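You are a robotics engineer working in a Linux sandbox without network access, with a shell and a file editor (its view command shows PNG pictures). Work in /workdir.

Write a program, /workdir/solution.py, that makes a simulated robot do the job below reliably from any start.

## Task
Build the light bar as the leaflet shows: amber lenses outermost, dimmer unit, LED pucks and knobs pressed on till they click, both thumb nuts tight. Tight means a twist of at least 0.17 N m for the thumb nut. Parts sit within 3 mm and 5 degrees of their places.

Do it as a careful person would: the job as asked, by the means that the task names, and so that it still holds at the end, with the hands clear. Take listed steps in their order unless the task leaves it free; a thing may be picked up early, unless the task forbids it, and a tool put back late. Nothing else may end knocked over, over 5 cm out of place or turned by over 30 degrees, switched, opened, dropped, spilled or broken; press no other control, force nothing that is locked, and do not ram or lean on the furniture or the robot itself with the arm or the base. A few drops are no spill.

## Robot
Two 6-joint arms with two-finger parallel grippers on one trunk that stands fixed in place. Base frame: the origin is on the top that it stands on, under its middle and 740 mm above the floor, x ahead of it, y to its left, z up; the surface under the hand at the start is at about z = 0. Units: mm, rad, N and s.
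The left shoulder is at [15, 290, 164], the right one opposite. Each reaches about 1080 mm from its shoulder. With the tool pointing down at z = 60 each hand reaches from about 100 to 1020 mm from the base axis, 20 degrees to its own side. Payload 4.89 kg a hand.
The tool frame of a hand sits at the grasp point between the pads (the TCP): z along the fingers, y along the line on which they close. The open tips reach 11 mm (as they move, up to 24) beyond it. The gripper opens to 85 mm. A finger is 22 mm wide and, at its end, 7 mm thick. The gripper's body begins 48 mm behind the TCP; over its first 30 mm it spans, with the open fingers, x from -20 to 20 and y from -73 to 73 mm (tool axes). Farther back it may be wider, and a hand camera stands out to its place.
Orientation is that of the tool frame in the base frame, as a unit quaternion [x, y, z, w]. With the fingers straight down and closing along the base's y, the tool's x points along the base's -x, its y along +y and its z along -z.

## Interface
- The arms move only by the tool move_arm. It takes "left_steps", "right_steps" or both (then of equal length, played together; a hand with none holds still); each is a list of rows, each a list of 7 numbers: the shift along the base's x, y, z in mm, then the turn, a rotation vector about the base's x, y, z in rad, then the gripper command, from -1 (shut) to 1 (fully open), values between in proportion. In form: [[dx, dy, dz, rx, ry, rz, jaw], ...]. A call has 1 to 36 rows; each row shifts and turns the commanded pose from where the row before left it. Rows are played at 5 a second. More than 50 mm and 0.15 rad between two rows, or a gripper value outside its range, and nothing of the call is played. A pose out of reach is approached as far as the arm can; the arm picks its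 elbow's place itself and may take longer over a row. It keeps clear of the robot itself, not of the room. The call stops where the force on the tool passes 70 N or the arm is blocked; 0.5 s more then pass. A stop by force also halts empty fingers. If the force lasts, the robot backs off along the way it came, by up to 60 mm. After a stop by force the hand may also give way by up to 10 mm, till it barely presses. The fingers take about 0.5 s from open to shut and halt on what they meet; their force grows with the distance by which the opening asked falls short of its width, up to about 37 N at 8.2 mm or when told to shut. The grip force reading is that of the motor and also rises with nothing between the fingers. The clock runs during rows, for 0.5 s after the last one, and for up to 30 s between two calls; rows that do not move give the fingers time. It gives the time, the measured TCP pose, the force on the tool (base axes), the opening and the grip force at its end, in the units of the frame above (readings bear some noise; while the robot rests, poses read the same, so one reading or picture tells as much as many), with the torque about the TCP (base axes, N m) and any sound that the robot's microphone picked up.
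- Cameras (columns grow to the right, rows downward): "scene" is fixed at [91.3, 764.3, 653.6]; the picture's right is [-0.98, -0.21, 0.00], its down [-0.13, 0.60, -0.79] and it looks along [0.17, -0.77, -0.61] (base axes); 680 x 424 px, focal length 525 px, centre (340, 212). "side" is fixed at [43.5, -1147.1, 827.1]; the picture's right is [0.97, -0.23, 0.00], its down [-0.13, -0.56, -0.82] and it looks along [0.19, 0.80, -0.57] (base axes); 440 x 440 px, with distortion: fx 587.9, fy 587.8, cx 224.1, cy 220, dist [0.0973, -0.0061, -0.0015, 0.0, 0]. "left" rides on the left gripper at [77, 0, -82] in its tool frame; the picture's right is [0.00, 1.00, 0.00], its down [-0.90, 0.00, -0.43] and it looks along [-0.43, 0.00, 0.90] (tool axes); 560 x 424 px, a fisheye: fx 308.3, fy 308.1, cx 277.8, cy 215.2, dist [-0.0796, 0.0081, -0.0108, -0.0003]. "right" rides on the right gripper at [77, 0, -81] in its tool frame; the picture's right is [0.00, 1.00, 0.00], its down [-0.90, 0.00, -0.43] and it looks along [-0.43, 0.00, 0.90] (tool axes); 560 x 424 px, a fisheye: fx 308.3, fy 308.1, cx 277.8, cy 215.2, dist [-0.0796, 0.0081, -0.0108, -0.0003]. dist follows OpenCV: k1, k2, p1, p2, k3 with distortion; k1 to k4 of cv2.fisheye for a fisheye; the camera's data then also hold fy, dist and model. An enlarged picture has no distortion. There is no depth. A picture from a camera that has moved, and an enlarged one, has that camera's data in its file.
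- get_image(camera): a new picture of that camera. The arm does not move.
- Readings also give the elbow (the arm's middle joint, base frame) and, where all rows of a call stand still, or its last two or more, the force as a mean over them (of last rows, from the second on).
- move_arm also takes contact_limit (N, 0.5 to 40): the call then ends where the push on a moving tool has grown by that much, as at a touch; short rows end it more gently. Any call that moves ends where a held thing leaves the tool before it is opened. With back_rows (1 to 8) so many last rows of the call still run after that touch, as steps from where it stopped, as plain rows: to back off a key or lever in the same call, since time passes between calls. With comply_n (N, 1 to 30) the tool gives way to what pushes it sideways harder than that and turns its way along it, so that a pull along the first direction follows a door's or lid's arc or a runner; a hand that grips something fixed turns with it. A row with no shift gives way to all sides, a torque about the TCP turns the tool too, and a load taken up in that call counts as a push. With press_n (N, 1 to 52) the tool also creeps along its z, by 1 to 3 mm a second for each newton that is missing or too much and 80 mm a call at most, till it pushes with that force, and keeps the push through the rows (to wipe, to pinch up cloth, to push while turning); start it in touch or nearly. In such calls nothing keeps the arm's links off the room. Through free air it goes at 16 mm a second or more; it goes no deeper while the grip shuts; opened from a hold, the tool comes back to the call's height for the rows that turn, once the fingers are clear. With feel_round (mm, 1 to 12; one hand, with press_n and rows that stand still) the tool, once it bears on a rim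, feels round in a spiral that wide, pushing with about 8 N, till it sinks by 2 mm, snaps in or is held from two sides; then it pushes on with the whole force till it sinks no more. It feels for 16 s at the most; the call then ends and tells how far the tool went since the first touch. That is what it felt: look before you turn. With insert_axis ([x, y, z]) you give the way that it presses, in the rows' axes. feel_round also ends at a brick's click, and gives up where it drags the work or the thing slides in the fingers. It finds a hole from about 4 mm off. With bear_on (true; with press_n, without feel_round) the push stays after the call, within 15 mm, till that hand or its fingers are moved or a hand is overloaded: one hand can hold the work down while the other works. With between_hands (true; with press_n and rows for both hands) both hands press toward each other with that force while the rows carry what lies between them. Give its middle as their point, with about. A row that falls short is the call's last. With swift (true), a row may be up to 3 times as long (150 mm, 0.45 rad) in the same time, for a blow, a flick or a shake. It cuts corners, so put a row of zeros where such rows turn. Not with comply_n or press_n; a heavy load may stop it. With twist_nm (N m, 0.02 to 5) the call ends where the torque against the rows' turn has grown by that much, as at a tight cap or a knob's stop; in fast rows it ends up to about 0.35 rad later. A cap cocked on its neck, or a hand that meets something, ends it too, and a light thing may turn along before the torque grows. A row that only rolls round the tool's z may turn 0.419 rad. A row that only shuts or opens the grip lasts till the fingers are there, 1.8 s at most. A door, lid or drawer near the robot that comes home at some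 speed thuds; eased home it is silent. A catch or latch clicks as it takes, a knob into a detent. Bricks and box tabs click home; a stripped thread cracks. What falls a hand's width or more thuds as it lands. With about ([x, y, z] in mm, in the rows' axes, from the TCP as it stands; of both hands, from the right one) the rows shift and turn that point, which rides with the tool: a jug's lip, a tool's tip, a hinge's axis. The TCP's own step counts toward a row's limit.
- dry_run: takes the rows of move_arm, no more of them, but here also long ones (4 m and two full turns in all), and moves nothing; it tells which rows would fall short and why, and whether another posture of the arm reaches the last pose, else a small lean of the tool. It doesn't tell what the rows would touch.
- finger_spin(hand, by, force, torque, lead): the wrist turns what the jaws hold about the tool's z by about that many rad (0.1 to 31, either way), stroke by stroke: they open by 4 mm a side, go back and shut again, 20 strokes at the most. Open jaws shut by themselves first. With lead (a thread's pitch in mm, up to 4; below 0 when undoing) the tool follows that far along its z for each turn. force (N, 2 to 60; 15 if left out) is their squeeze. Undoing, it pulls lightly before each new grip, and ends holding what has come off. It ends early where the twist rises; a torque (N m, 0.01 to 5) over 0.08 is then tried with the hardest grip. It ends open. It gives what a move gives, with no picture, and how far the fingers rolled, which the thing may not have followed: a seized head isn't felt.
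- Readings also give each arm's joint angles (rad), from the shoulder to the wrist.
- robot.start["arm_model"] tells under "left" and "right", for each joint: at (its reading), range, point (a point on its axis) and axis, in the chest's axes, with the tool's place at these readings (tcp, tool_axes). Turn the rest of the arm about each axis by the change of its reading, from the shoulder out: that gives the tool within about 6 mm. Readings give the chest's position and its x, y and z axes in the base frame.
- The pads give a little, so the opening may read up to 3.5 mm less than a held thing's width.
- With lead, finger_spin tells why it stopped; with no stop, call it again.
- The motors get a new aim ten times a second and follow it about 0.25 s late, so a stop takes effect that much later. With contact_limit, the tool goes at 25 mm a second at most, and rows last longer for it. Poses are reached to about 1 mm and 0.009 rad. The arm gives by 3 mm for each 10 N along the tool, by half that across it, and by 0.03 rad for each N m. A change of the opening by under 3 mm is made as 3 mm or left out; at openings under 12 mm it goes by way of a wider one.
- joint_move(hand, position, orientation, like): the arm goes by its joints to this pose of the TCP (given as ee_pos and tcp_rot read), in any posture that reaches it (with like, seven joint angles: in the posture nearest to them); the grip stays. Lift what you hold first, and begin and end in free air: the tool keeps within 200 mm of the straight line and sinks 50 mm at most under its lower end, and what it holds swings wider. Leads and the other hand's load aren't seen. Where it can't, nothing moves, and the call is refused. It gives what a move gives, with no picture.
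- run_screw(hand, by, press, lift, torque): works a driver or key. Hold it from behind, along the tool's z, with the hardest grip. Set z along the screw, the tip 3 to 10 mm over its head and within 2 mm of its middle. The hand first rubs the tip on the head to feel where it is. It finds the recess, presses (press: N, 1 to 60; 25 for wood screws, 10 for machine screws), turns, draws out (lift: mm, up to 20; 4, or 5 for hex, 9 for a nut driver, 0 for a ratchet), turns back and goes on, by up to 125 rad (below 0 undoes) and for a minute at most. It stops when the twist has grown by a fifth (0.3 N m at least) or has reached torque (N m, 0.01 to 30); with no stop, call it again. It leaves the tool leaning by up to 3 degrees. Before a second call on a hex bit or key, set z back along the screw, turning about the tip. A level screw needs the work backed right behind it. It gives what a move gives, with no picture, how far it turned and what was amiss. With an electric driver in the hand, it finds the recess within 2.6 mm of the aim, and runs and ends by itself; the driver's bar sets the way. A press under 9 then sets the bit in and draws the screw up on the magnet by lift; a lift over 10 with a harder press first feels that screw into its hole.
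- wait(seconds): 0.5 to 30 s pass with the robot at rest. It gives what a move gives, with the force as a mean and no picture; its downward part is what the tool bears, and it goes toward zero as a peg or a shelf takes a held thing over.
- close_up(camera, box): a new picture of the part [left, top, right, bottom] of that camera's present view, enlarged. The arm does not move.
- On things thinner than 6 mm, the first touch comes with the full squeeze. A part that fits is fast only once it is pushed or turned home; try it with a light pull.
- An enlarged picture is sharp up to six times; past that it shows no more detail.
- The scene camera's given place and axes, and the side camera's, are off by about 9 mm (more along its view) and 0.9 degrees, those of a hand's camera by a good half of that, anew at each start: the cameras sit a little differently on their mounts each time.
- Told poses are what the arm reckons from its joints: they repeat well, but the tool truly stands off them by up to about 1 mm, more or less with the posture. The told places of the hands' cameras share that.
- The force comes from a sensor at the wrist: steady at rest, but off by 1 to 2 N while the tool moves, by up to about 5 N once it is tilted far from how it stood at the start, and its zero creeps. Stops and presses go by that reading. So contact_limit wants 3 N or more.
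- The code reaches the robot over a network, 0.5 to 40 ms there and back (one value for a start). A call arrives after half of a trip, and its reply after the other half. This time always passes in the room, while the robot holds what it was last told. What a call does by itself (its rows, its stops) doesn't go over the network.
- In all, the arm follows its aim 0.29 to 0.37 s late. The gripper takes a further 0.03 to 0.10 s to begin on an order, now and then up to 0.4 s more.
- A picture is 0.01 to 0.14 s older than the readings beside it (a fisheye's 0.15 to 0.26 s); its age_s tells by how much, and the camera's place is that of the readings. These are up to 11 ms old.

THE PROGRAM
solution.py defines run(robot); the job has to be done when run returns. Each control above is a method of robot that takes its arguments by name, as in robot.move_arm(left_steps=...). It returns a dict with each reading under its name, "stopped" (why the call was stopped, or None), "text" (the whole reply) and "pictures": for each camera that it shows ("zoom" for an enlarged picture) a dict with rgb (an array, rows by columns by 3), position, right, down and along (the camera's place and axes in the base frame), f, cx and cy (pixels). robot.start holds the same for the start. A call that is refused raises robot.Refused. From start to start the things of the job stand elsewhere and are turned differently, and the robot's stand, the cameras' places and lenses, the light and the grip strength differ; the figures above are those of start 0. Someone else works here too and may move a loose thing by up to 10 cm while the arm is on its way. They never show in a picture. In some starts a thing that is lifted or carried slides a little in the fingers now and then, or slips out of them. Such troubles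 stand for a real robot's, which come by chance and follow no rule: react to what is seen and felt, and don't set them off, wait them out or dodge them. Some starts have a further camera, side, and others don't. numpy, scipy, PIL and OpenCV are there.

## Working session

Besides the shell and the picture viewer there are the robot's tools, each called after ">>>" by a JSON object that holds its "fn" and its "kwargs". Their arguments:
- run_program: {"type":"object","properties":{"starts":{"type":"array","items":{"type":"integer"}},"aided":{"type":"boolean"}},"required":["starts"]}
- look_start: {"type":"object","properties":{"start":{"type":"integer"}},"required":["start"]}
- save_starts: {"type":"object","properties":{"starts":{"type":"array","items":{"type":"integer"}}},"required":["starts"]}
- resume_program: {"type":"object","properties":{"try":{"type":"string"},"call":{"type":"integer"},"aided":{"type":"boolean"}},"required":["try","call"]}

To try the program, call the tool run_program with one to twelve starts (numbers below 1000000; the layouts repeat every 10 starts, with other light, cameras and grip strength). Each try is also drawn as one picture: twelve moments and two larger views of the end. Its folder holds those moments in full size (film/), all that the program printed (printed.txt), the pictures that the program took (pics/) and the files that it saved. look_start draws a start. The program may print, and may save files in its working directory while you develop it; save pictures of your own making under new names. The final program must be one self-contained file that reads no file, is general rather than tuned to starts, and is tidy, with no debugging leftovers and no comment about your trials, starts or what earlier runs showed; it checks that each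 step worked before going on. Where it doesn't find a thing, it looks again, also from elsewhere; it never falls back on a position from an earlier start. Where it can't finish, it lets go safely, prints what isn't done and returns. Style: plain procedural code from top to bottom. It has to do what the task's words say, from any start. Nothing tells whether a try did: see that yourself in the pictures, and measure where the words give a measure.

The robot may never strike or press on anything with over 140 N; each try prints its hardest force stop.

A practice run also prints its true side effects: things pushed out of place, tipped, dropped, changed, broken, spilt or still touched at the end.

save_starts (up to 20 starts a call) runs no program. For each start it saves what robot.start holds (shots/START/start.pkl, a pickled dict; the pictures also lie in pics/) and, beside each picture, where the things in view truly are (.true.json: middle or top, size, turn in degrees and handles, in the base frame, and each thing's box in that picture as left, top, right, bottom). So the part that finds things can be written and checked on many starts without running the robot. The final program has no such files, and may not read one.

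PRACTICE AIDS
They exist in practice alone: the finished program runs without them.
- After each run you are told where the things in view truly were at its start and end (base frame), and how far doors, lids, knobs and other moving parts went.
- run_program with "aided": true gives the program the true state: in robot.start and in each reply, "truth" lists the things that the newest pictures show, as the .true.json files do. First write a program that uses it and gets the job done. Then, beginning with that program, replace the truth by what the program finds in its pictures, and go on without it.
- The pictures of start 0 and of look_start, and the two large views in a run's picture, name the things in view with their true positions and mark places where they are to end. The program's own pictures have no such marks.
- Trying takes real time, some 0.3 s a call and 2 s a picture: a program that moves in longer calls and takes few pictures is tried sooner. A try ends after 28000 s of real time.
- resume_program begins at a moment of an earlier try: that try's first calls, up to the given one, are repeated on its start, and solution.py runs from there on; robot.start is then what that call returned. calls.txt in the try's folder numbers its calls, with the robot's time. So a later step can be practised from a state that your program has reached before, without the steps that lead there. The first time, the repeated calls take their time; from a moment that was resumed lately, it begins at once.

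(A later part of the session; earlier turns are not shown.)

>>> {"fn": "run_program", "kwargs": {"starts": [105,103,107,102,115,125,117,111]}}

```text
start 105: the program ran to its end; ended at 1478 s after 793 calls; force stops 0; side effects: none; picture: runs/030_start105/film.png
truly, at the start (base frame, mm): heat sink middle [272.0, 18.0, 40.0], turned -90.0 degrees; reflector cup middle [345.0, 435.0, 21.0], turned -100.0 degrees; amber lens middle [195.0, -278.0, 13.0], turned -87.0 degrees; reflector cup middle [416.0, 424.0, 21.0], turned -100.0 degrees; opal lens middle [271.0, -348.0, 13.0], turned -87.0 degrees; reflector cup middle [401.0, 354.0, 21.0], turned -100.0 degrees; opal lens middle [197.0, -350.0, 13.0], turned -87.0 degrees; reflector cup middle [391.0, 281.0, 21.0], turned -100.0 degrees; amber lens middle [268.0, -272.0, 13.0], turned -87.0 degrees; light bar cover middle [412.0, 6.0, 23.0], turned -113.0 degrees; spacer sleeve middle [201.0, -426.0, 25.0], turned -87.0 degrees; spacer sleeve middle [261.0, -423.0, 25.0], turned -87.0 degrees; dimmer unit middle [269.0, 444.0, 32.0], turned -97.0 degrees; led puck middle [253.0, 368.0, 10.0], turned -100.0 degrees; led puck middle [246.0, 304.0, 10.0], turned -100.0 degrees; led puck middle [313.0, 290.0, 10.0], turned -100.0 degrees
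truly, at the end (base frame, mm): heat sink middle [268.0, 17.0, 40.0], turned -91.0 degrees; reflector cup middle [268.0, -88.0, 41.0], turned -154.0 degrees; amber lens middle [271.0, 120.0, 61.0], turned -56.0 degrees; reflector cup middle [270.0, 73.0, 41.0], turned -161.0 degrees; opal lens middle [269.0, -38.0, 61.0], turned -43.0 degrees; reflector cup middle [270.0, 120.0, 41.0], turned -152.0 degrees; opal lens middle [270.0, 72.0, 61.0], turned -57.0 degrees; reflector cup middle [268.0, -39.0, 41.0], turned -145.0 degrees; amber lens middle [268.0, -88.0, 61.0], turned -57.0 degrees; light bar cover middle [269.0, 16.0, 47.0], turned -91.0 degrees; spacer sleeve middle [271.0, 158.0, 45.0], turned -39.0 degrees; spacer sleeve middle [267.0, -124.0, 45.0], turned -15.0 degrees; dimmer unit middle [268.0, 17.0, 52.0], turned -91.0 degrees; led puck middle [270.0, 121.0, 30.0], turned -146.0 degrees; led puck middle [268.0, -39.0, 30.0], turned -131.0 degrees; led puck middle [267.0, -87.0, 30.0], turned -132.0 degrees
The light bar is built.
END calls 793 dry 250 views 103 real 1368 bar 25

start 103: the program ran to its end; ended at 2078 s after 1100 calls; force stops 0; side effects: none; picture: runs/030_start103/film.png
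truly, at the start (base frame, mm): heat sink middle [251.0, -71.0, 40.0], turned -96.0 degrees; reflector cup middle [266.0, 348.0, 21.0], turned -93.0 degrees; amber lens middle [219.0, -342.0, 13.0], turned -97.0 degrees; reflector cup middle [338.0, 347.0, 21.0], turned -93.0 degrees; opal lens middle [281.0, -424.0, 13.0], turned -97.0 degrees; reflector cup middle [332.0, 275.0, 21.0], turned -93.0 degrees; opal lens middle [208.0, -413.0, 13.0], turned -97.0 degrees; reflector cup middle [332.0, 202.0, 21.0], turned -93.0 degrees; amber lens middle [291.0, -349.0, 13.0], turned -97.0 degrees; light bar cover middle [387.0, -102.0, 23.0], turned -96.0 degrees; spacer sleeve middle [199.0, -489.0, 25.0], turned -97.0 degrees; spacer sleeve middle [258.0, -496.0, 25.0], turned -97.0 degrees; dimmer unit middle [190.0, 348.0, 32.0], turned -90.0 degrees; led puck middle [184.0, 270.0, 10.0], turned -93.0 degrees; led puck middle [185.0, 206.0, 10.0], turned -93.0 degrees; led puck middle [253.0, 201.0, 10.0], turned -93.0 degrees
truly, at the end (base frame, mm): heat sink middle [252.0, -74.0, 40.0], turned -97.0 degrees; reflector cup middle [246.0, -129.0, 41.0], turned -150.0 degrees; amber lens middle [265.0, 30.0, 61.0], turned -59.0 degrees; reflector cup middle [265.0, 30.0, 41.0], turned -144.0 degrees; opal lens middle [246.0, -129.0, 61.0], turned -37.0 degrees; reflector cup middle [241.0, -177.0, 41.0], turned -127.0 degrees; opal lens middle [259.0, -17.0, 61.0], turned -29.0 degrees; reflector cup middle [259.0, -18.0, 41.0], turned -113.0 degrees; amber lens middle [240.0, -177.0, 61.0], turned -129.0 degrees; light bar cover middle [252.0, -74.0, 47.0], turned -97.0 degrees; spacer sleeve middle [268.0, 67.0, 45.0], turned 2.0 degrees; spacer sleeve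 middle [236.0, -214.0, 45.0], turned -14.0 degrees; dimmer unit middle [252.0, -74.0, 52.0], turned -97.0 degrees; led puck middle [264.0, 30.0, 30.0], turned -114.0 degrees; led puck middle [240.0, -177.0, 30.0], turned -96.0 degrees; led puck middle [258.0, -18.0, 30.0], turned -130.0 degrees
The light bar is built.
END calls 1100 dry 420 views 135 real 2718 bar 25

start 107: the program ran to its end; ended at 1392 s after 727 calls; force stops 0; side effects: none; picture: runs/030_start107/film.png
truly, at the start (base frame, mm): heat sink middle [255.0, 12.0, 40.0], turned -89.0 degrees; reflector cup middle [277.0, 445.0, 21.0], turned -66.0 degrees; amber lens middle [259.0, -229.0, 13.0], turned -101.0 degrees; reflector cup middle [342.0, 477.0, 21.0], turned -66.0 degrees; opal lens middle [315.0, -316.0, 13.0], turned -101.0 degrees; reflector cup middle [369.0, 410.0, 21.0], turned -66.0 degrees; opal lens middle [243.0, -300.0, 13.0], turned -101.0 degrees; reflector cup middle [402.0, 345.0, 21.0], turned -66.0 degrees; amber lens middle [331.0, -242.0, 13.0], turned -101.0 degrees; light bar cover middle [429.0, 10.0, 23.0], turned 100.0 degrees; spacer sleeve middle [227.0, -374.0, 25.0], turned -101.0 degrees; spacer sleeve middle [286.0, -386.0, 25.0], turned -101.0 degrees; dimmer unit middle [209.0, 411.0, 32.0], turned -63.0 degrees; led puck middle [239.0, 339.0, 10.0], turned -66.0 degrees; led puck middle [269.0, 282.0, 10.0], turned -66.0 degrees; led puck middle [332.0, 308.0, 10.0], turned -66.0 degrees
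truly, at the end (base frame, mm): heat sink middle [254.0, 13.0, 40.0], turned -89.0 degrees; reflector cup middle [257.0, -92.0, 41.0], turned -139.0 degrees; amber lens middle [257.0, -92.0, 61.0], turned -85.0 degrees; reflector cup middle [253.0, 68.0, 41.0], turned -139.0 degrees; opal lens middle [253.0, 68.0, 61.0], turned -56.0 degrees; reflector cup middle [255.0, -43.0, 41.0], turned -139.0 degrees; opal lens middle [256.0, -43.0, 61.0], turned -70.0 degrees; reflector cup middle [252.0, 117.0, 41.0], turned -110.0 degrees; amber lens middle [252.0, 117.0, 61.0], turned -55.0 degrees; light bar cover middle [255.0, 12.0, 47.0], turned 91.0 degrees; dimmer unit middle [254.0, 13.0, 52.0], turned -89.0 degrees; led puck middle [252.0, 69.0, 30.0], turned -102.0 degrees; led puck middle [256.0, -91.0, 30.0], turned 172.0 degrees; led puck middle [255.0, -43.0, 30.0], turned -124.0 degrees; led puck middle [251.0, 117.0, 30.0], turned -124.0 degrees; thumb nut middle [250.0, 154.0, 76.0], turned -87.0 degrees
The light bar is built.
END calls 727 dry 217 views 95 real 1247 bar 25

start 102: the program ran to its end; ended at 1505 s after 822 calls; force stops 0; side effects: none; picture: runs/030_start102/film.png
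truly, at the start (base frame, mm): heat sink middle [187.0, -82.0, 40.0], turned 88.0 degrees; reflector cup middle [261.0, 344.0, 21.0], turned -82.0 degrees; amber lens middle [291.0, -327.0, 13.0], turned -109.0 degrees; reflector cup middle [332.0, 357.0, 21.0], turned -82.0 degrees; opal lens middle [336.0, -421.0, 13.0], turned -109.0 degrees; reflector cup middle [341.0, 285.0, 21.0], turned -82.0 degrees; opal lens middle [266.0, -395.0, 13.0], turned -109.0 degrees; reflector cup middle [354.0, 214.0, 21.0], turned -82.0 degrees; amber lens middle [361.0, -349.0, 13.0], turned -109.0 degrees; light bar cover middle [356.0, -71.0, 23.0], turned 70.0 degrees; spacer sleeve middle [242.0, -467.0, 25.0], turned -109.0 degrees; spacer sleeve middle [299.0, -486.0, 25.0], turned -109.0 degrees; dimmer unit middle [187.0, 329.0, 32.0], turned -79.0 degrees; led puck middle [196.0, 252.0, 10.0], turned -82.0 degrees; led puck middle [209.0, 189.0, 10.0], turned -82.0 degrees; led puck middle [277.0, 197.0, 10.0], turned -82.0 degrees
truly, at the end (base frame, mm): heat sink middle [188.0, -83.0, 40.0], turned 88.0 degrees; reflector cup middle [191.0, 21.0, 41.0], turned -143.0 degrees; amber lens middle [186.0, -187.0, 61.0], turned -140.0 degrees; reflector cup middle [187.0, -139.0, 41.0], turned -144.0 degrees; opal lens middle [187.0, -139.0, 61.0], turned -51.0 degrees; reflector cup middle [189.0, -27.0, 41.0], turned -128.0 degrees; opal lens middle [189.0, -28.0, 61.0], turned -20.0 degrees; reflector cup middle [185.0, -187.0, 41.0], turned -84.0 degrees; amber lens middle [191.0, 21.0, 61.0], turned -51.0 degrees; light bar cover middle [188.0, -83.0, 47.0], turned 89.0 degrees; spacer sleeve middle [192.0, 58.0, 45.0], turned -6.0 degrees; spacer sleeve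 middle [184.0, -224.0, 45.0], turned -28.0 degrees; dimmer unit middle [188.0, -83.0, 52.0], turned -92.0 degrees; led puck middle [191.0, 21.0, 30.0], turned -113.0 degrees; led puck middle [189.0, -27.0, 30.0], turned -99.0 degrees; led puck middle [186.0, -139.0, 30.0], turned -113.0 degrees
The light bar is built.
END calls 822 dry 293 views 100 real 1398 bar 25

start 115: the program ran to its end; ended at 1439 s after 760 calls; force stops 0; side effects: none; picture: runs/030_start115/film.png
truly, at the start (base frame, mm): heat sink middle [272.0, 18.0, 40.0], turned -90.0 degrees; reflector cup middle [345.0, 435.0, 21.0], turned -100.0 degrees; amber lens middle [195.0, -278.0, 13.0], turned -87.0 degrees; reflector cup middle [416.0, 424.0, 21.0], turned -100.0 degrees; opal lens middle [271.0, -348.0, 13.0], turned -87.0 degrees; reflector cup middle [401.0, 354.0, 21.0], turned -100.0 degrees; opal lens middle [197.0, -350.0, 13.0], turned -87.0 degrees; reflector cup middle [391.0, 281.0, 21.0], turned -100.0 degrees; amber lens middle [268.0, -272.0, 13.0], turned -87.0 degrees; light bar cover middle [412.0, 6.0, 23.0], turned -113.0 degrees; spacer sleeve middle [201.0, -426.0, 25.0], turned -87.0 degrees; spacer sleeve middle [261.0, -423.0, 25.0], turned -87.0 degrees; dimmer unit middle [269.0, 444.0, 32.0], turned -97.0 degrees; led puck middle [253.0, 368.0, 10.0], turned -100.0 degrees; led puck middle [246.0, 304.0, 10.0], turned -100.0 degrees; led puck middle [313.0, 290.0, 10.0], turned -100.0 degrees
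truly, at the end (base frame, mm): heat sink middle [269.0, 16.0, 40.0], turned -91.0 degrees; reflector cup middle [268.0, -89.0, 41.0], turned -161.0 degrees; amber lens middle [268.0, -89.0, 61.0], turned -73.0 degrees; reflector cup middle [270.0, 120.0, 41.0], turned -161.0 degrees; opal lens middle [269.0, -39.0, 61.0], turned -43.0 degrees; reflector cup middle [270.0, 72.0, 41.0], turned -146.0 degrees; opal lens middle [270.0, 72.0, 61.0], turned -58.0 degrees; reflector cup middle [268.0, -40.0, 41.0], turned -146.0 degrees; amber lens middle [270.0, 120.0, 61.0], turned -43.0 degrees; light bar cover middle [269.0, 16.0, 47.0], turned -91.0 degrees; spacer sleeve middle [270.0, 157.0, 45.0], turned -15.0 degrees; spacer sleeve middle [268.0, -126.0, 45.0], turned -15.0 degrees; dimmer unit middle [269.0, 16.0, 52.0], turned -90.0 degrees; led puck middle [270.0, 120.0, 30.0], turned -146.0 degrees; led puck middle [268.0, -88.0, 30.0], turned -131.0 degrees; led puck middle [268.0, -40.0, 30.0], turned -146.0 degrees
The light bar is built.
END calls 760 dry 247 views 95 real 1359 bar 25

start 125: the program ran to its end; ended at 1456 s after 761 calls; force stops 0; side effects: none; picture: runs/030_start125/film.png
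truly, at the start (base frame, mm): heat sink middle [272.0, 18.0, 40.0], turned -90.0 degrees; reflector cup middle [345.0, 435.0, 21.0], turned -100.0 degrees; amber lens middle [195.0, -278.0, 13.0], turned -87.0 degrees; reflector cup middle [416.0, 424.0, 21.0], turned -100.0 degrees; opal lens middle [271.0, -348.0, 13.0], turned -87.0 degrees; reflector cup middle [401.0, 354.0, 21.0], turned -100.0 degrees; opal lens middle [197.0, -350.0, 13.0], turned -87.0 degrees; reflector cup middle [391.0, 281.0, 21.0], turned -100.0 degrees; amber lens middle [268.0, -272.0, 13.0], turned -87.0 degrees; light bar cover middle [412.0, 6.0, 23.0], turned -113.0 degrees; spacer sleeve middle [201.0, -426.0, 25.0], turned -87.0 degrees; spacer sleeve middle [261.0, -423.0, 25.0], turned -87.0 degrees; dimmer unit middle [269.0, 444.0, 32.0], turned -97.0 degrees; led puck middle [253.0, 368.0, 10.0], turned -100.0 degrees; led puck middle [246.0, 304.0, 10.0], turned -100.0 degrees; led puck middle [313.0, 290.0, 10.0], turned -100.0 degrees
truly, at the end (base frame, mm): heat sink middle [269.0, 16.0, 40.0], turned -92.0 degrees; reflector cup middle [267.0, -88.0, 41.0], turned -161.0 degrees; amber lens middle [267.0, -87.0, 61.0], turned -73.0 degrees; reflector cup middle [273.0, 120.0, 41.0], turned -159.0 degrees; opal lens middle [268.0, -39.0, 61.0], turned -44.0 degrees; reflector cup middle [272.0, 72.0, 41.0], turned -147.0 degrees; opal lens middle [271.0, 72.0, 61.0], turned -58.0 degrees; reflector cup middle [268.0, -39.0, 41.0], turned -147.0 degrees; amber lens middle [273.0, 120.0, 61.0], turned -42.0 degrees; light bar cover middle [269.0, 16.0, 47.0], turned -92.0 degrees; spacer sleeve middle [274.0, 158.0, 45.0], turned -16.0 degrees; spacer sleeve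 middle [265.0, -125.0, 45.0], turned -15.0 degrees; dimmer unit middle [269.0, 16.0, 52.0], turned -92.0 degrees; led puck middle [271.0, 72.0, 30.0], turned -162.0 degrees; led puck middle [268.0, -40.0, 30.0], turned -132.0 degrees; led puck middle [266.0, -87.0, 30.0], turned -132.0 degrees
The light bar is built.
END calls 761 dry 247 views 95 real 1342 bar 25

start 117: the program ran to its end; ended at 1522 s after 820 calls; force stops 0; side effects: none; picture: runs/030_start117/film.png
truly, at the start (base frame, mm): heat sink middle [255.0, 12.0, 40.0], turned -89.0 degrees; reflector cup middle [277.0, 445.0, 21.0], turned -66.0 degrees; amber lens middle [259.0, -229.0, 13.0], turned -101.0 degrees; reflector cup middle [342.0, 477.0, 21.0], turned -66.0 degrees; opal lens middle [315.0, -316.0, 13.0], turned -101.0 degrees; reflector cup middle [369.0, 410.0, 21.0], turned -66.0 degrees; opal lens middle [243.0, -300.0, 13.0], turned -101.0 degrees; reflector cup middle [402.0, 345.0, 21.0], turned -66.0 degrees; amber lens middle [331.0, -242.0, 13.0], turned -101.0 degrees; light bar cover middle [429.0, 10.0, 23.0], turned 100.0 degrees; spacer sleeve middle [227.0, -374.0, 25.0], turned -101.0 degrees; spacer sleeve middle [286.0, -386.0, 25.0], turned -101.0 degrees; dimmer unit middle [209.0, 411.0, 32.0], turned -63.0 degrees; led puck middle [239.0, 339.0, 10.0], turned -66.0 degrees; led puck middle [269.0, 282.0, 10.0], turned -66.0 degrees; led puck middle [332.0, 308.0, 10.0], turned -66.0 degrees
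truly, at the end (base frame, mm): heat sink middle [253.0, 12.0, 40.0], turned -90.0 degrees; reflector cup middle [254.0, -92.0, 41.0], turned -140.0 degrees; amber lens middle [253.0, -92.0, 61.0], turned -71.0 degrees; reflector cup middle [253.0, 116.0, 41.0], turned -140.0 degrees; opal lens middle [253.0, 67.0, 61.0], turned -56.0 degrees; reflector cup middle [253.0, 68.0, 41.0], turned -125.0 degrees; opal lens middle [253.0, -44.0, 61.0], turned -70.0 degrees; reflector cup middle [254.0, -44.0, 41.0], turned -134.0 degrees; amber lens middle [253.0, 116.0, 61.0], turned -56.0 degrees; light bar cover middle [253.0, 11.0, 47.0], turned 90.0 degrees; spacer sleeve middle [252.0, 153.0, 45.0], turned -41.0 degrees; spacer sleeve middle [254.0, -129.0, 45.0], turned -41.0 degrees; dimmer unit middle [253.0, 12.0, 52.0], turned -90.0 degrees; led puck middle [253.0, 68.0, 30.0], turned -110.0 degrees; led puck middle [253.0, -92.0, 30.0], turned -110.0 degrees; led puck middle [253.0, -44.0, 30.0], turned -125.0 degrees
The light bar is built.
END calls 820 dry 283 views 102 real 1392 bar 25

start 111: the program ran to its end; ended at 1519 s after 1050 calls; force stops 0; side effects: none; picture: runs/030_start111/film.png
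truly, at the start (base frame, mm): heat sink middle [197.0, 114.0, 40.0], turned -96.0 degrees; reflector cup middle [359.0, 510.0, 21.0], turned -89.0 degrees; amber lens middle [184.0, -138.0, 13.0], turned -101.0 degrees; reflector cup middle [431.0, 513.0, 21.0], turned -89.0 degrees; opal lens middle [241.0, -224.0, 13.0], turned -101.0 degrees; reflector cup middle [431.0, 441.0, 21.0], turned -89.0 degrees; opal lens middle [168.0, -208.0, 13.0], turned -101.0 degrees; reflector cup middle [435.0, 368.0, 21.0], turned -89.0 degrees; amber lens middle [256.0, -150.0, 13.0], turned -101.0 degrees; light bar cover middle [382.0, 133.0, 23.0], turned -95.0 degrees; spacer sleeve middle [154.0, -283.0, 25.0], turned -101.0 degrees; spacer sleeve middle [213.0, -294.0, 25.0], turned -101.0 degrees; dimmer unit middle [284.0, 505.0, 32.0], turned -86.0 degrees; led puck middle [283.0, 426.0, 10.0], turned -89.0 degrees; led puck middle [288.0, 363.0, 10.0], turned -89.0 degrees; led puck middle [356.0, 362.0, 10.0], turned -89.0 degrees
truly, at the end (base frame, mm): heat sink middle [197.0, 112.0, 40.0], turned -95.0 degrees; reflector cup middle [193.0, 56.0, 41.0], turned -169.0 degrees; amber lens middle [188.0, 8.0, 61.0], turned -90.0 degrees; reflector cup middle [188.0, 8.0, 41.0], turned -169.0 degrees; opal lens middle [193.0, 56.0, 61.0], turned -76.0 degrees; reflector cup middle [203.0, 168.0, 41.0], turned -154.0 degrees; opal lens middle [203.0, 168.0, 61.0], turned -76.0 degrees; reflector cup middle [207.0, 215.0, 41.0], turned -139.0 degrees; amber lens middle [208.0, 215.0, 61.0], turned 134.0 degrees; light bar cover middle [197.0, 111.0, 47.0], turned -96.0 degrees; dimmer unit middle [197.0, 112.0, 52.0], turned 85.0 degrees; led puck middle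 [188.0, 8.0, 30.0], turned -155.0 degrees; led puck middle [192.0, 56.0, 30.0], turned -139.0 degrees; led puck middle [203.0, 168.0, 30.0], turned -154.0 degrees; led puck middle [207.0, 215.0, 30.0], turned -140.0 degrees; thumb nut middle [211.0, 252.0, 76.0], turned -120.0 degrees
The light bar is built.
END calls 1050 dry 486 views 103 real 1404 bar 25
```

```bash
cd /workdir; python3 summ.py 30 x | sed -e 's/{#[^}]*left the tool[^}]*}/LEFT/g' -e 's/{#[^}]*}//g' -e 's/\[.The light.*//' | cut -c1-700; python3 summ.py 30 f | grep "cover@\|sleeve@141\|nut@141" | cut -c1-150
```

```text
== runs/030_start102 
  reflector cup@56.0     #337 L0 GONE PICKFAIL SURVEY L7 bar0.90 held[v46 0.89 x0.2 z0.5 r-0.1] h=0.0 bar0.79 insp[v47 0.94 -0.0 0.1 -0.0]
== runs/030_start103 
  dimmer unit@0.0        #50 L37 bar1.00 held[v17 0.80 x-2.2 z3.4 r1.7]! h=1.4 bar0.90 insp[v18 0.79 0.1 -0.8 2.8] ~snap
  LED puck@56.0          #197 L0 bar0.95 held[v25 1.00 x0.1 z1.5 r0.0]! h=1.1 bar0.92 insp[v26 0.99 -0.2 -0.2 -0.3] ~snap
  reflector cup@-104.0   #392 L0 bar0.72 held[v49 0.88 x0.3 z0.2 r-0.0] h=0.1 bar0.61 insp[v50 0.88 -0.6 0.4 -0.2]
  amber lens@104.0       #415 R7 LEFT amb[0.15 1.1 -1.0] h=-6.1 LOWERFAIL bar0.80 insp[v53 0.72 3.1 0.6 1.9]BAD bar0.64 insp[v55 0.47 -1.2 -1.4 -3.9]BAD SURVEY R15 RETRY(h=-6.0) bar0.84 ref[0.87 -0.0 0.1] held[v62 0.87 x0.1 z0.3 r-0.2] h=-0.2 bar0.74 insp[v63 0.95 0.7 1.2 -1.9]
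  amber lens@-104.0      #515 L0 seen(t180) PICKFAIL L-30 seen(t180) p0.5 h=-5.6 LOWERFAIL held[v66 0.95 x-0.1 z0.2 r0.1] SETDOWN[344, 212, 23, 14, 90] L-30 seen(t90) p1.8 h=-6.0 LOWERFAIL held[v68 0.93 x-0.1 z0.6 r0.1] SETDOWN[380, 105, 0, 44, 0] L0 bar0.73 ref[0.83 -0.1 0.1] held[v71 0.77 x0.1 z-0.2 r-0.1] h=-0.4 bar0.62 insp[v72 0.88 -0.7 0.3 -0.6]
  opal lens@-56.0        #715 R7 bar0.62 ref[0.85 0.3 -0.6] held[v79 0.79 x-0.7 z0.1 r-0.1] h=-0.4 bar0.67 insp[v80 0.84 -0.5 -0.1 0.5]
  spacer sleeve@-141.0   #811 R7 bar0.64 peg[0.45 0.2 0.2] held[v87 0.82 x-1.0 z0.1 r0.1] h=0.0 bar0.66 insp[v88 0.96 0.1 -0.2 -0.2]
  cover@0.0              #847 R0 bar0.67 held[v91 0.81 x2.4 z-0.8 r-0.1]! h=1.0 bar0.53 insp[v92 0.52 -0.1 -0.5 1.1]BAD bar0.57 insp[v94 0.77 0.9 0.2 -0.1]BAD SURVEY SEEK True cover[253, -70, 25, 82, 1] R0 p1.3 RETRY(h=-5.8) bar0.65 held[v117 0.81 x-0.2 z0.9 r0.4] h=-1.1 bar0.77 insp[v118 0.83 -0.0 0.0 -0.2]
  thumb nut@141.0        #983 R0 bar0.69 peg[0.52 0.6 0.6] held[v121 1.00 x0.1 z2.7 r-0.4]! h=5.5 r18.9 r15.7 r3.5 r0.0 bar0.65 insp[v122 0.90 0.8 -0.2 -0.3]
  knob@15.0              #1037 R0 bar0.77 peg[0.83 0.2 0.1] held[v129 0.91 x-0.3 z0.5 r0.2]  h=7.1 bar0.74 insp[v130 0.90 -1.3 0.3 1.5] ~snap
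  knob@-15.0             #1068 R0 bar0.78 peg[0.71 0.0 0.0] held[v133 0.97 x-0.4 z0.1 r-0.0]  h=6.9 bar0.67 insp[v134 0.90 -0.9 1.0 1.0] ~snap
== runs/030_start105 
  dimmer unit@0.0        #50 L7 bar1.00 held[v17 0.82 x-0.1 z0.4 r-0.1] h=1.6 bar0.93 insp[v18 0.89 -0.0 -0.2 -0.7] ~snap LEFT
  LED puck@-104.0        #220 L0 bar0.99 held[v33 0.95 x-0.3 z3.5 r0.1]! h=1.9 bar0.89 insp[v34 0.98 -0.3 -0.1 -0.4] ~snap
  reflector cup@-104.0   #319 L0 bar0.95 held[v49 0.88 x-0.1 z0.6 r0.0] h=-0.4 bar0.67 insp[v50 0.90 -1.1 -0.5 -0.2]
  spacer sleeve@141.0    #509 R30 bar0.77 peg[0.95 0.2 0.1] held[v69 0.85 x2.2 z-3.1 r-1.1]! h=0.5 bar0.88 insp[v70 0.97 0.1 0.3 -0.1]
  cover@0.0              #618 L0 LEFT h=-6.5 LOWERFAIL bar0.42NONE FINDBAR insp[v77 0.42 0.3 -0.1 0.5]BAD SURVEY L0 bar0.82 held[v85 0.79 x2.3 z8.2 r0.2]! h=1.6 bar0.75 insp[v86 0.89 -0.0 0.4 0.1]
  thumb nut@141.0        #676 R0 bar0.82 peg[0.62 0.4 0.4] held[v89 1.00 x-0.8 z2.4 r-0.5]! h=6.2 r18.9 r15.7 r3.5 r0.0 bar0.75 insp[v90 0.91 -0.0 -0.0 0.3]
  thumb nut@-141.0       #705 R0 bar0.85 peg[0.60 0.0 0.4] held[v93 0.97 x-0.1 z0.3 r-0.4] h=6.3 r19.0 r15.7 r5.9 r0.0 bar0.66 insp[v94 0.91 -0.1 -0.0 0.2]
== runs/030_start107 
  reflector cup@-104.0   #362 L7 bar0.83 held[v49 0.88 x0.3 z0.5 r-0.0] h=-0.5 bar0.58 insp[v50 0.97 -0.6 -0.4 -0.3]
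  amber lens@104.0       #397 R0 bar0.73 ref[0.93 0.1 0.1] held[v53 0.82 x0.1 z0.4 r-0.0] h=-0.3 bar0.65 insp[v54 0.89 0.3 0.2 -0.7]
  opal lens@-56.0        #467 R7 bar0.61 ref[0.91 0.3 0.5] held[v65 0.99 x0.5 z-0.2 r-0.0] h=0.3 bar0.82 insp[v66 0.98 0.1 0.1 -0.1]
  spacer sleeve@141.0    #502 R15 bar0.77 peg[0.57 0.2 0.1] held[v69 0.81 x0.1 z0.4 r-0.1] h=-1.0 bar0.67 insp[v70 0.96 0.7 0.7 -1.4]
  thumb nut@141.0        #611 R0 bar0.80 peg[0.57 0.9 -0.0] held[v81 0.99 x0.2 z-0.2 r0.1] h=6.1 r18.9 r15.7 r3.2 r0.0 bar0.67 insp[v82 0.90 0.5 0.2 0.0]
== runs/030_start111 
  amber lens@104.0       #327 R22 bar0.87 ref[0.88 -0.0 -0.2] held[v53 0.93 x-0.5 z0.4 r-0.0] p0.5 RETRY(h=-0.7) bar0.89 ref[0.89 0.1 -0.1] held[v55 0.92 x0.1 z-0.1 r-0.1] p0.6 RETRY(h=-0.3) bar0.88 ref[0.87 0.0 -0.1] held[v57 0.92 x-0.1 z0.3 r0.0] p0.4 RETRY(h=-0.5) bar0.79 ref[0.90 0.0 -0.0] held[v59 0.90 x0.1 z-0.2 r0.1] h=0.0 bar0.81 insp[v60 0.76 -1.4 -0.8 -1.5]
  spacer sleeve@141.0    #556 R22 spa[0.13 -0.9 0.5] h=-5.1 LOWERFAIL held[v74 0.95 x0.1 z0.2 r0.1] SETDOWN[379, -74, 0, 75, 0] L0 RETRY(h=-5.4) bar0.70 peg[0.71 0.5 0.1] held[v77 0.94 x0.1 z-0.6 r0.1] h=0.0 bar0.70 insp[v78 0.86 -0.4 -0.1 -0.2]
  knob@15.0              #987 R0 bar0.68 peg[0.83 1.0 0.1] held[v97 0.93 x-0.2 z0.3 r0.1]  h=7.8 bar0.72 insp[v98 0.89 -0.7 0.2 0.6] ~snap
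  knob@-15.0             #1018 R0 bar0.69 peg[0.83 1.1 -0.1] held[v101 0.97 x0.0 z1.0 r0.3]  h=7.9 bar0.81 insp[v102 0.88 -0.5 0.1 0.2] ~snap
== runs/030_start115 
  dimmer unit@0.0        #50 L7 bar1.00 held[v17 0.93 x0.1 z0.5 r-0.1] h=1.4 bar0.94 insp[v18 0.89 -0.1 -0.2 -0.6] ~snap LEFT
  reflector cup@-104.0   #319 L0 bar0.87 held[v49 0.89 x-0.1 z0.1 r-0.1] h=-0.4 bar0.63 insp[v50 0.89 -0.8 -0.1 -0.2]
  spacer sleeve@-141.0   #582 R7 bar0.74 peg[0.50 0.1 -0.1] held[v73 0.87 x-0.2 z-0.3 r-0.0] h=0.6 bar0.67 insp[v74 0.96 0.2 -0.0 -0.2]
  thumb nut@141.0        #642 R0 bar0.85 peg[0.55 0.2 -0.0] held[v81 1.00 x-0.4 z-0.4 r-0.1] h=6.1 r18.9 r15.7 r3.5 r0.0 bar0.65 insp[v82 0.90 -0.1 -0.0 0.7]
  knob@-15.0             #728 R0 bar0.81 peg[0.67 -0.0 -0.2] held[v93 0.93 x0.4 z0.5 r0.3]  h=6.6 bar0.74 insp[v94 0.88 -0.7 0.2 0.8] ~snap
== runs/030_start117 
  dimmer unit@0.0        #50 L30/0,6 LEFT dim[0.31 -1.4 0.2] h=-5.6 LOWERFAIL bar0.76 insp[v17 0.45 -0.4 1.4 -3.8]BAD SURVEY L30 RETRY(h=-5.8) bar1.00 held[v24 0.94 x0.1 z0.7 r0.0] h=1.2 bar0.98 insp[v25 0.96 -0.3 -0.1 0.3] ~snap
  thumb nut@141.0        #704 R0 bar0.79 peg[0.57 0.7 0.8] held[v88 0.99 x0.0 z-0.3 r-0.2] h=6.4 r18.9 r15.7 r3.5 r0.0 bar0.61 insp[v89 0.84 0.7 -0.2 -0.4]
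  knob@15.0              #759 R0 bar0.65 peg[0.74 0.7 0.2] held[v96 0.84 x0.3 z0.1 r0.2] h=1.3 bar0.74 insp[v97 0.85 -0.9 0.1 1.3] ~snap
== runs/030_start125 
  spacer sleeve@141.0    #509 R30 bar0.60 peg[0.90 0.2 0.0] held[v69 0.84 x0.1 z0.3 r-0.2] h=-0.2 bar0.63 insp[v70 0.91 0.7 1.0 -1.9]
  knob@15.0              #698 R0 bar0.74 peg[0.86 0.3 -0.2] held[v89 0.96 x0.5 z0.6 r0.2]  h=6.7 bar0.75 insp[v90 0.89 -0.5 0.2 0.8] ~snap
  knob@-15.0             #729 R0 bar0.77 peg[0.83 0.4 -0.2] held[v93 0.94 x0.2 z0.2 r0.1]  h=6.8 bar0.77 insp[v94 0.90 -0.3 0.1 0.4] ~snap
  spacer sleeve@141.0    #621 R7 bar0.78 peg[0.74 0.2 0.2] held[v74 0.87 x0.2 z0.1 r0.1] h=-0.1 bar0.69 insp[v75 0.91 0.5 -0.0 0.1]
  cover@0.0              #683 R0 bar0.92 held[v82 0.86 x0.1 z0.2 r0.1] h=1.8 bar0.87 insp[v83 0.86 0.1 0.2 0.0]
  thumb nut@141.0        #707 R0 bar0.80 peg[0.62 -0.6 -0.7] held[v86 0.97 x-0.2 z0.0 r-0.2] h=6.2 r18.9 r15.7 r3.5 r0.0 bar0.88 insp[v87 0.90 -0.2 0.
  spacer sleeve@141.0    #750 R22 bar0.79 peg[0.74 -0.3 0.2] held[v83 0.89 x-0.9 z-0.2 r-0.1] h=0.3 bar0.75 insp[v84 0.99 0.8 0.9 -1.5]
  cover@0.0              #847 R0 bar0.67 held[v91 0.81 x2.4 z-0.8 r-0.1]! h=1.0 bar0.53 insp[v92 0.52 -0.1 -0.5 1.1]BAD bar0.57 insp[v94 0.77 0.9 0.2 
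  thumb nut@141.0        #983 R0 bar0.69 peg[0.52 0.6 0.6] held[v121 1.00 x0.1 z2.7 r-0.4]! h=5.5 r18.9 r15.7 r3.5 r0.0 bar0.65 insp[v122 0.90 0.8 -0.
  spacer sleeve@141.0    #509 R30 bar0.77 peg[0.95 0.2 0.1] held[v69 0.85 x2.2 z-3.1 r-1.1]! h=0.5 bar0.88 insp[v70 0.97 0.1 0.3 -0.1]
  cover@0.0              #618 L0 {#628 stopped in row 7 (left hand): the held thing left the tool; the commanded pose is now the } h=-6.5 LOWERFAIL ba
  thumb nut@141.0        #676 R0 bar0.82 peg[0.62 0.4 0.4] held[v89 1.00 x-0.8 z2.4 r-0.5]! h=6.2 r18.9 r15.7 r3.5 r0.0 bar0.75 insp[v90 0.91 -0.0 -0.
  spacer sleeve@141.0    #502 R15 bar0.77 peg[0.57 0.2 0.1] held[v69 0.81 x0.1 z0.4 r-0.1] h=-1.0 bar0.67 insp[v70 0.96 0.7 0.7 -1.4]
  cover@0.0              #587 L0 bar0.75 held[v77 0.85 x-0.2 z0.3 r0.2] h=-0.3 bar0.71 insp[v78 0.91 -0.0 0.3 0.1]
  thumb nut@141.0        #611 R0 bar0.80 peg[0.57 0.9 -0.0] held[v81 0.99 x0.2 z-0.2 r0.1] h=6.1 r18.9 r15.7 r3.2 r0.0 bar0.67 insp[v82 0.90 0.5 0.2 0
  spacer sleeve@141.0    #556 R22 spa[0.13 -0.9 0.5] h=-5.1 LOWERFAIL held[v74 0.95 x0.1 z0.2 r0.1] SETDOWN[379, -74, 0, 75, 0] L0 RETRY(h=-5.4) bar0.
  cover@0.0              #876 L0 bar0.81 held[v85 0.80 x0.0 z0.4 r0.1] h=1.2 bar0.84 insp[v86 0.93 -0.2 0.2 0.1]
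  thumb nut@141.0        #901 L0 bar0.86 peg[0.62 0.1 0.2] held[v89 1.00 x0.5 z-0.2 r0.3] h=5.6 r17.5 r15.3 r5.1 r0.0 bar0.87 insp[v90 0.90 -0.5 -0.3 
  spacer sleeve@141.0    #509 R30 bar0.70 peg[0.83 0.0 0.1] held[v69 0.81 x-0.1 z-0.0 r-0.2] h=0.3 bar0.76 insp[v70 0.91 0.7 1.8 -4.1]
  cover@0.0              #618 L0 bar0.80 held[v77 0.83 x-0.5 z0.2 r0.2] h=-0.1 bar0.88 insp[v78 0.93 0.0 0.2 -0.2]
  thumb nut@141.0        #642 R0 bar0.85 peg[0.55 0.2 -0.0] held[v81 1.00 x-0.4 z-0.4 r-0.1] h=6.1 r18.9 r15.7 r3.5 r0.0 bar0.65 insp[v82 0.90 -0.1 -0
  spacer sleeve@141.0    #595 R15 bar0.79 peg[0.60 0.1 0.1] held[v76 0.78 x-0.7 z0.5 r0.3] h=-0.1 bar0.77 insp[v77 0.98 0.4 -0.0 0.7]
  cover@0.0              #680 L0 bar0.86 held[v84 0.82 x0.1 z0.6 r0.2] h=-0.4 bar0.89 insp[v85 0.93 -0.1 0.3 0.2]
  thumb nut@141.0        #704 R0 bar0.79 peg[0.57 0.7 0.8] held[v88 0.99 x0.0 z-0.3 r-0.2] h=6.4 r18.9 r15.7 r3.5 r0.0 bar0.61 insp[v89 0.84 0.7 -0.2 
  spacer sleeve@141.0    #509 R30 bar0.60 peg[0.90 0.2 0.0] held[v69 0.84 x0.1 z0.3 r-0.2] h=-0.2 bar0.63 insp[v70 0.91 0.7 1.0 -1.9]
  cover@0.0              #618 L0 bar0.80 held[v77 0.85 x-0.1 z0.2 r0.0] h=0.0 bar0.88 insp[v78 0.91 0.0 0.1 0.2]
  thumb nut@141.0        #642 R0 bar0.79 peg[0.60 0.4 -0.1] held[v81 1.00 x0.6 z0.0 r-0.2] h=6.1 r18.9 r15.7 r3.5 r0.0 bar0.81 insp[v82 0.90 0.4 -0.1 
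```

```bash
cd /workdir && ls && cat build.sh && grep -n "still_holds" p*.py && diff -q p4_task.py old/v6/p4_task.py; diff -q p3_motion.py old/v6/p3_motion.py
```

```text
__pycache__
build.sh
cal0.pkl
dev.py
ends.py
explib.py
main.py
meas.py
mont.py
old
p1_shapes.py
p2_vision.py
p3_motion.py
p4_task.py
pics
plot.py
runs
seq.py
shots
show.py
solution.py
start0
summ.py
t1.py
t10.py
t11.py
t12.py
t13.py
t14.py
t15.py
t16.py
t17.py
t18.py
t19.py
t2.py
t20.py
t21.py
t22.py
t23.py
t24.py
t25.py
t26.py
t27.py
t28.py
t3.py
t30.py
t31.py
t4.py
t5.py
t6.py
t7.py
t8.py
t9.py
tlib.py
trace.txt
v
wide.py
x1.py
x2.py
x3.py
x4.py
x5.py
#!/bin/bash
# usage: build.sh [final|verbose|quiet] [extra file]
cd /workdir
cat p1_shapes.py p2_vision.py p3_motion.py p4_task.py > main.py
if [ "$1" = final ]; then cp main.py solution.py; else
{ cat main.py; [ -n "$2" ] && cat $2; echo; echo "_VERBOSE = $([ "$1" = verbose ] && echo True || echo False)"; echo "_TRACE = '$(cat trace.txt | tr '\n' ' ')'"; cat dev.py; } > solution.py; fi
python3 -m py_compile solution.py && wc -l main.py
p3_motion.py:106:def still_holds(job):
p3_motion.py:135:        if still_holds(job) and job.held.hand == hand:
p4_task.py:235:    if not still_holds(job):
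p4_task.py:242:        if still_holds(job):
p4_task.py:258:        if not still_holds(job):
p4_task.py:289:        spin = hover_by_seat(job, step) if still_holds(job) and suits(step.kind, held.grip) else None
p4_task.py:295:        if not (still_holds(job) and look_at_held(job) and suits(step.kind, held.grip)):
p4_task.py:302:        if not still_holds(job):
p4_task.py:441:    if not still_holds(job) and is_missing(job, step.kind):
p4_task.py:454:    if still_holds(job) and lower_onto_seat(job, step):
p4_task.py:456:    if still_holds(job):
p4_task.py:540:    if still_holds(job):
```

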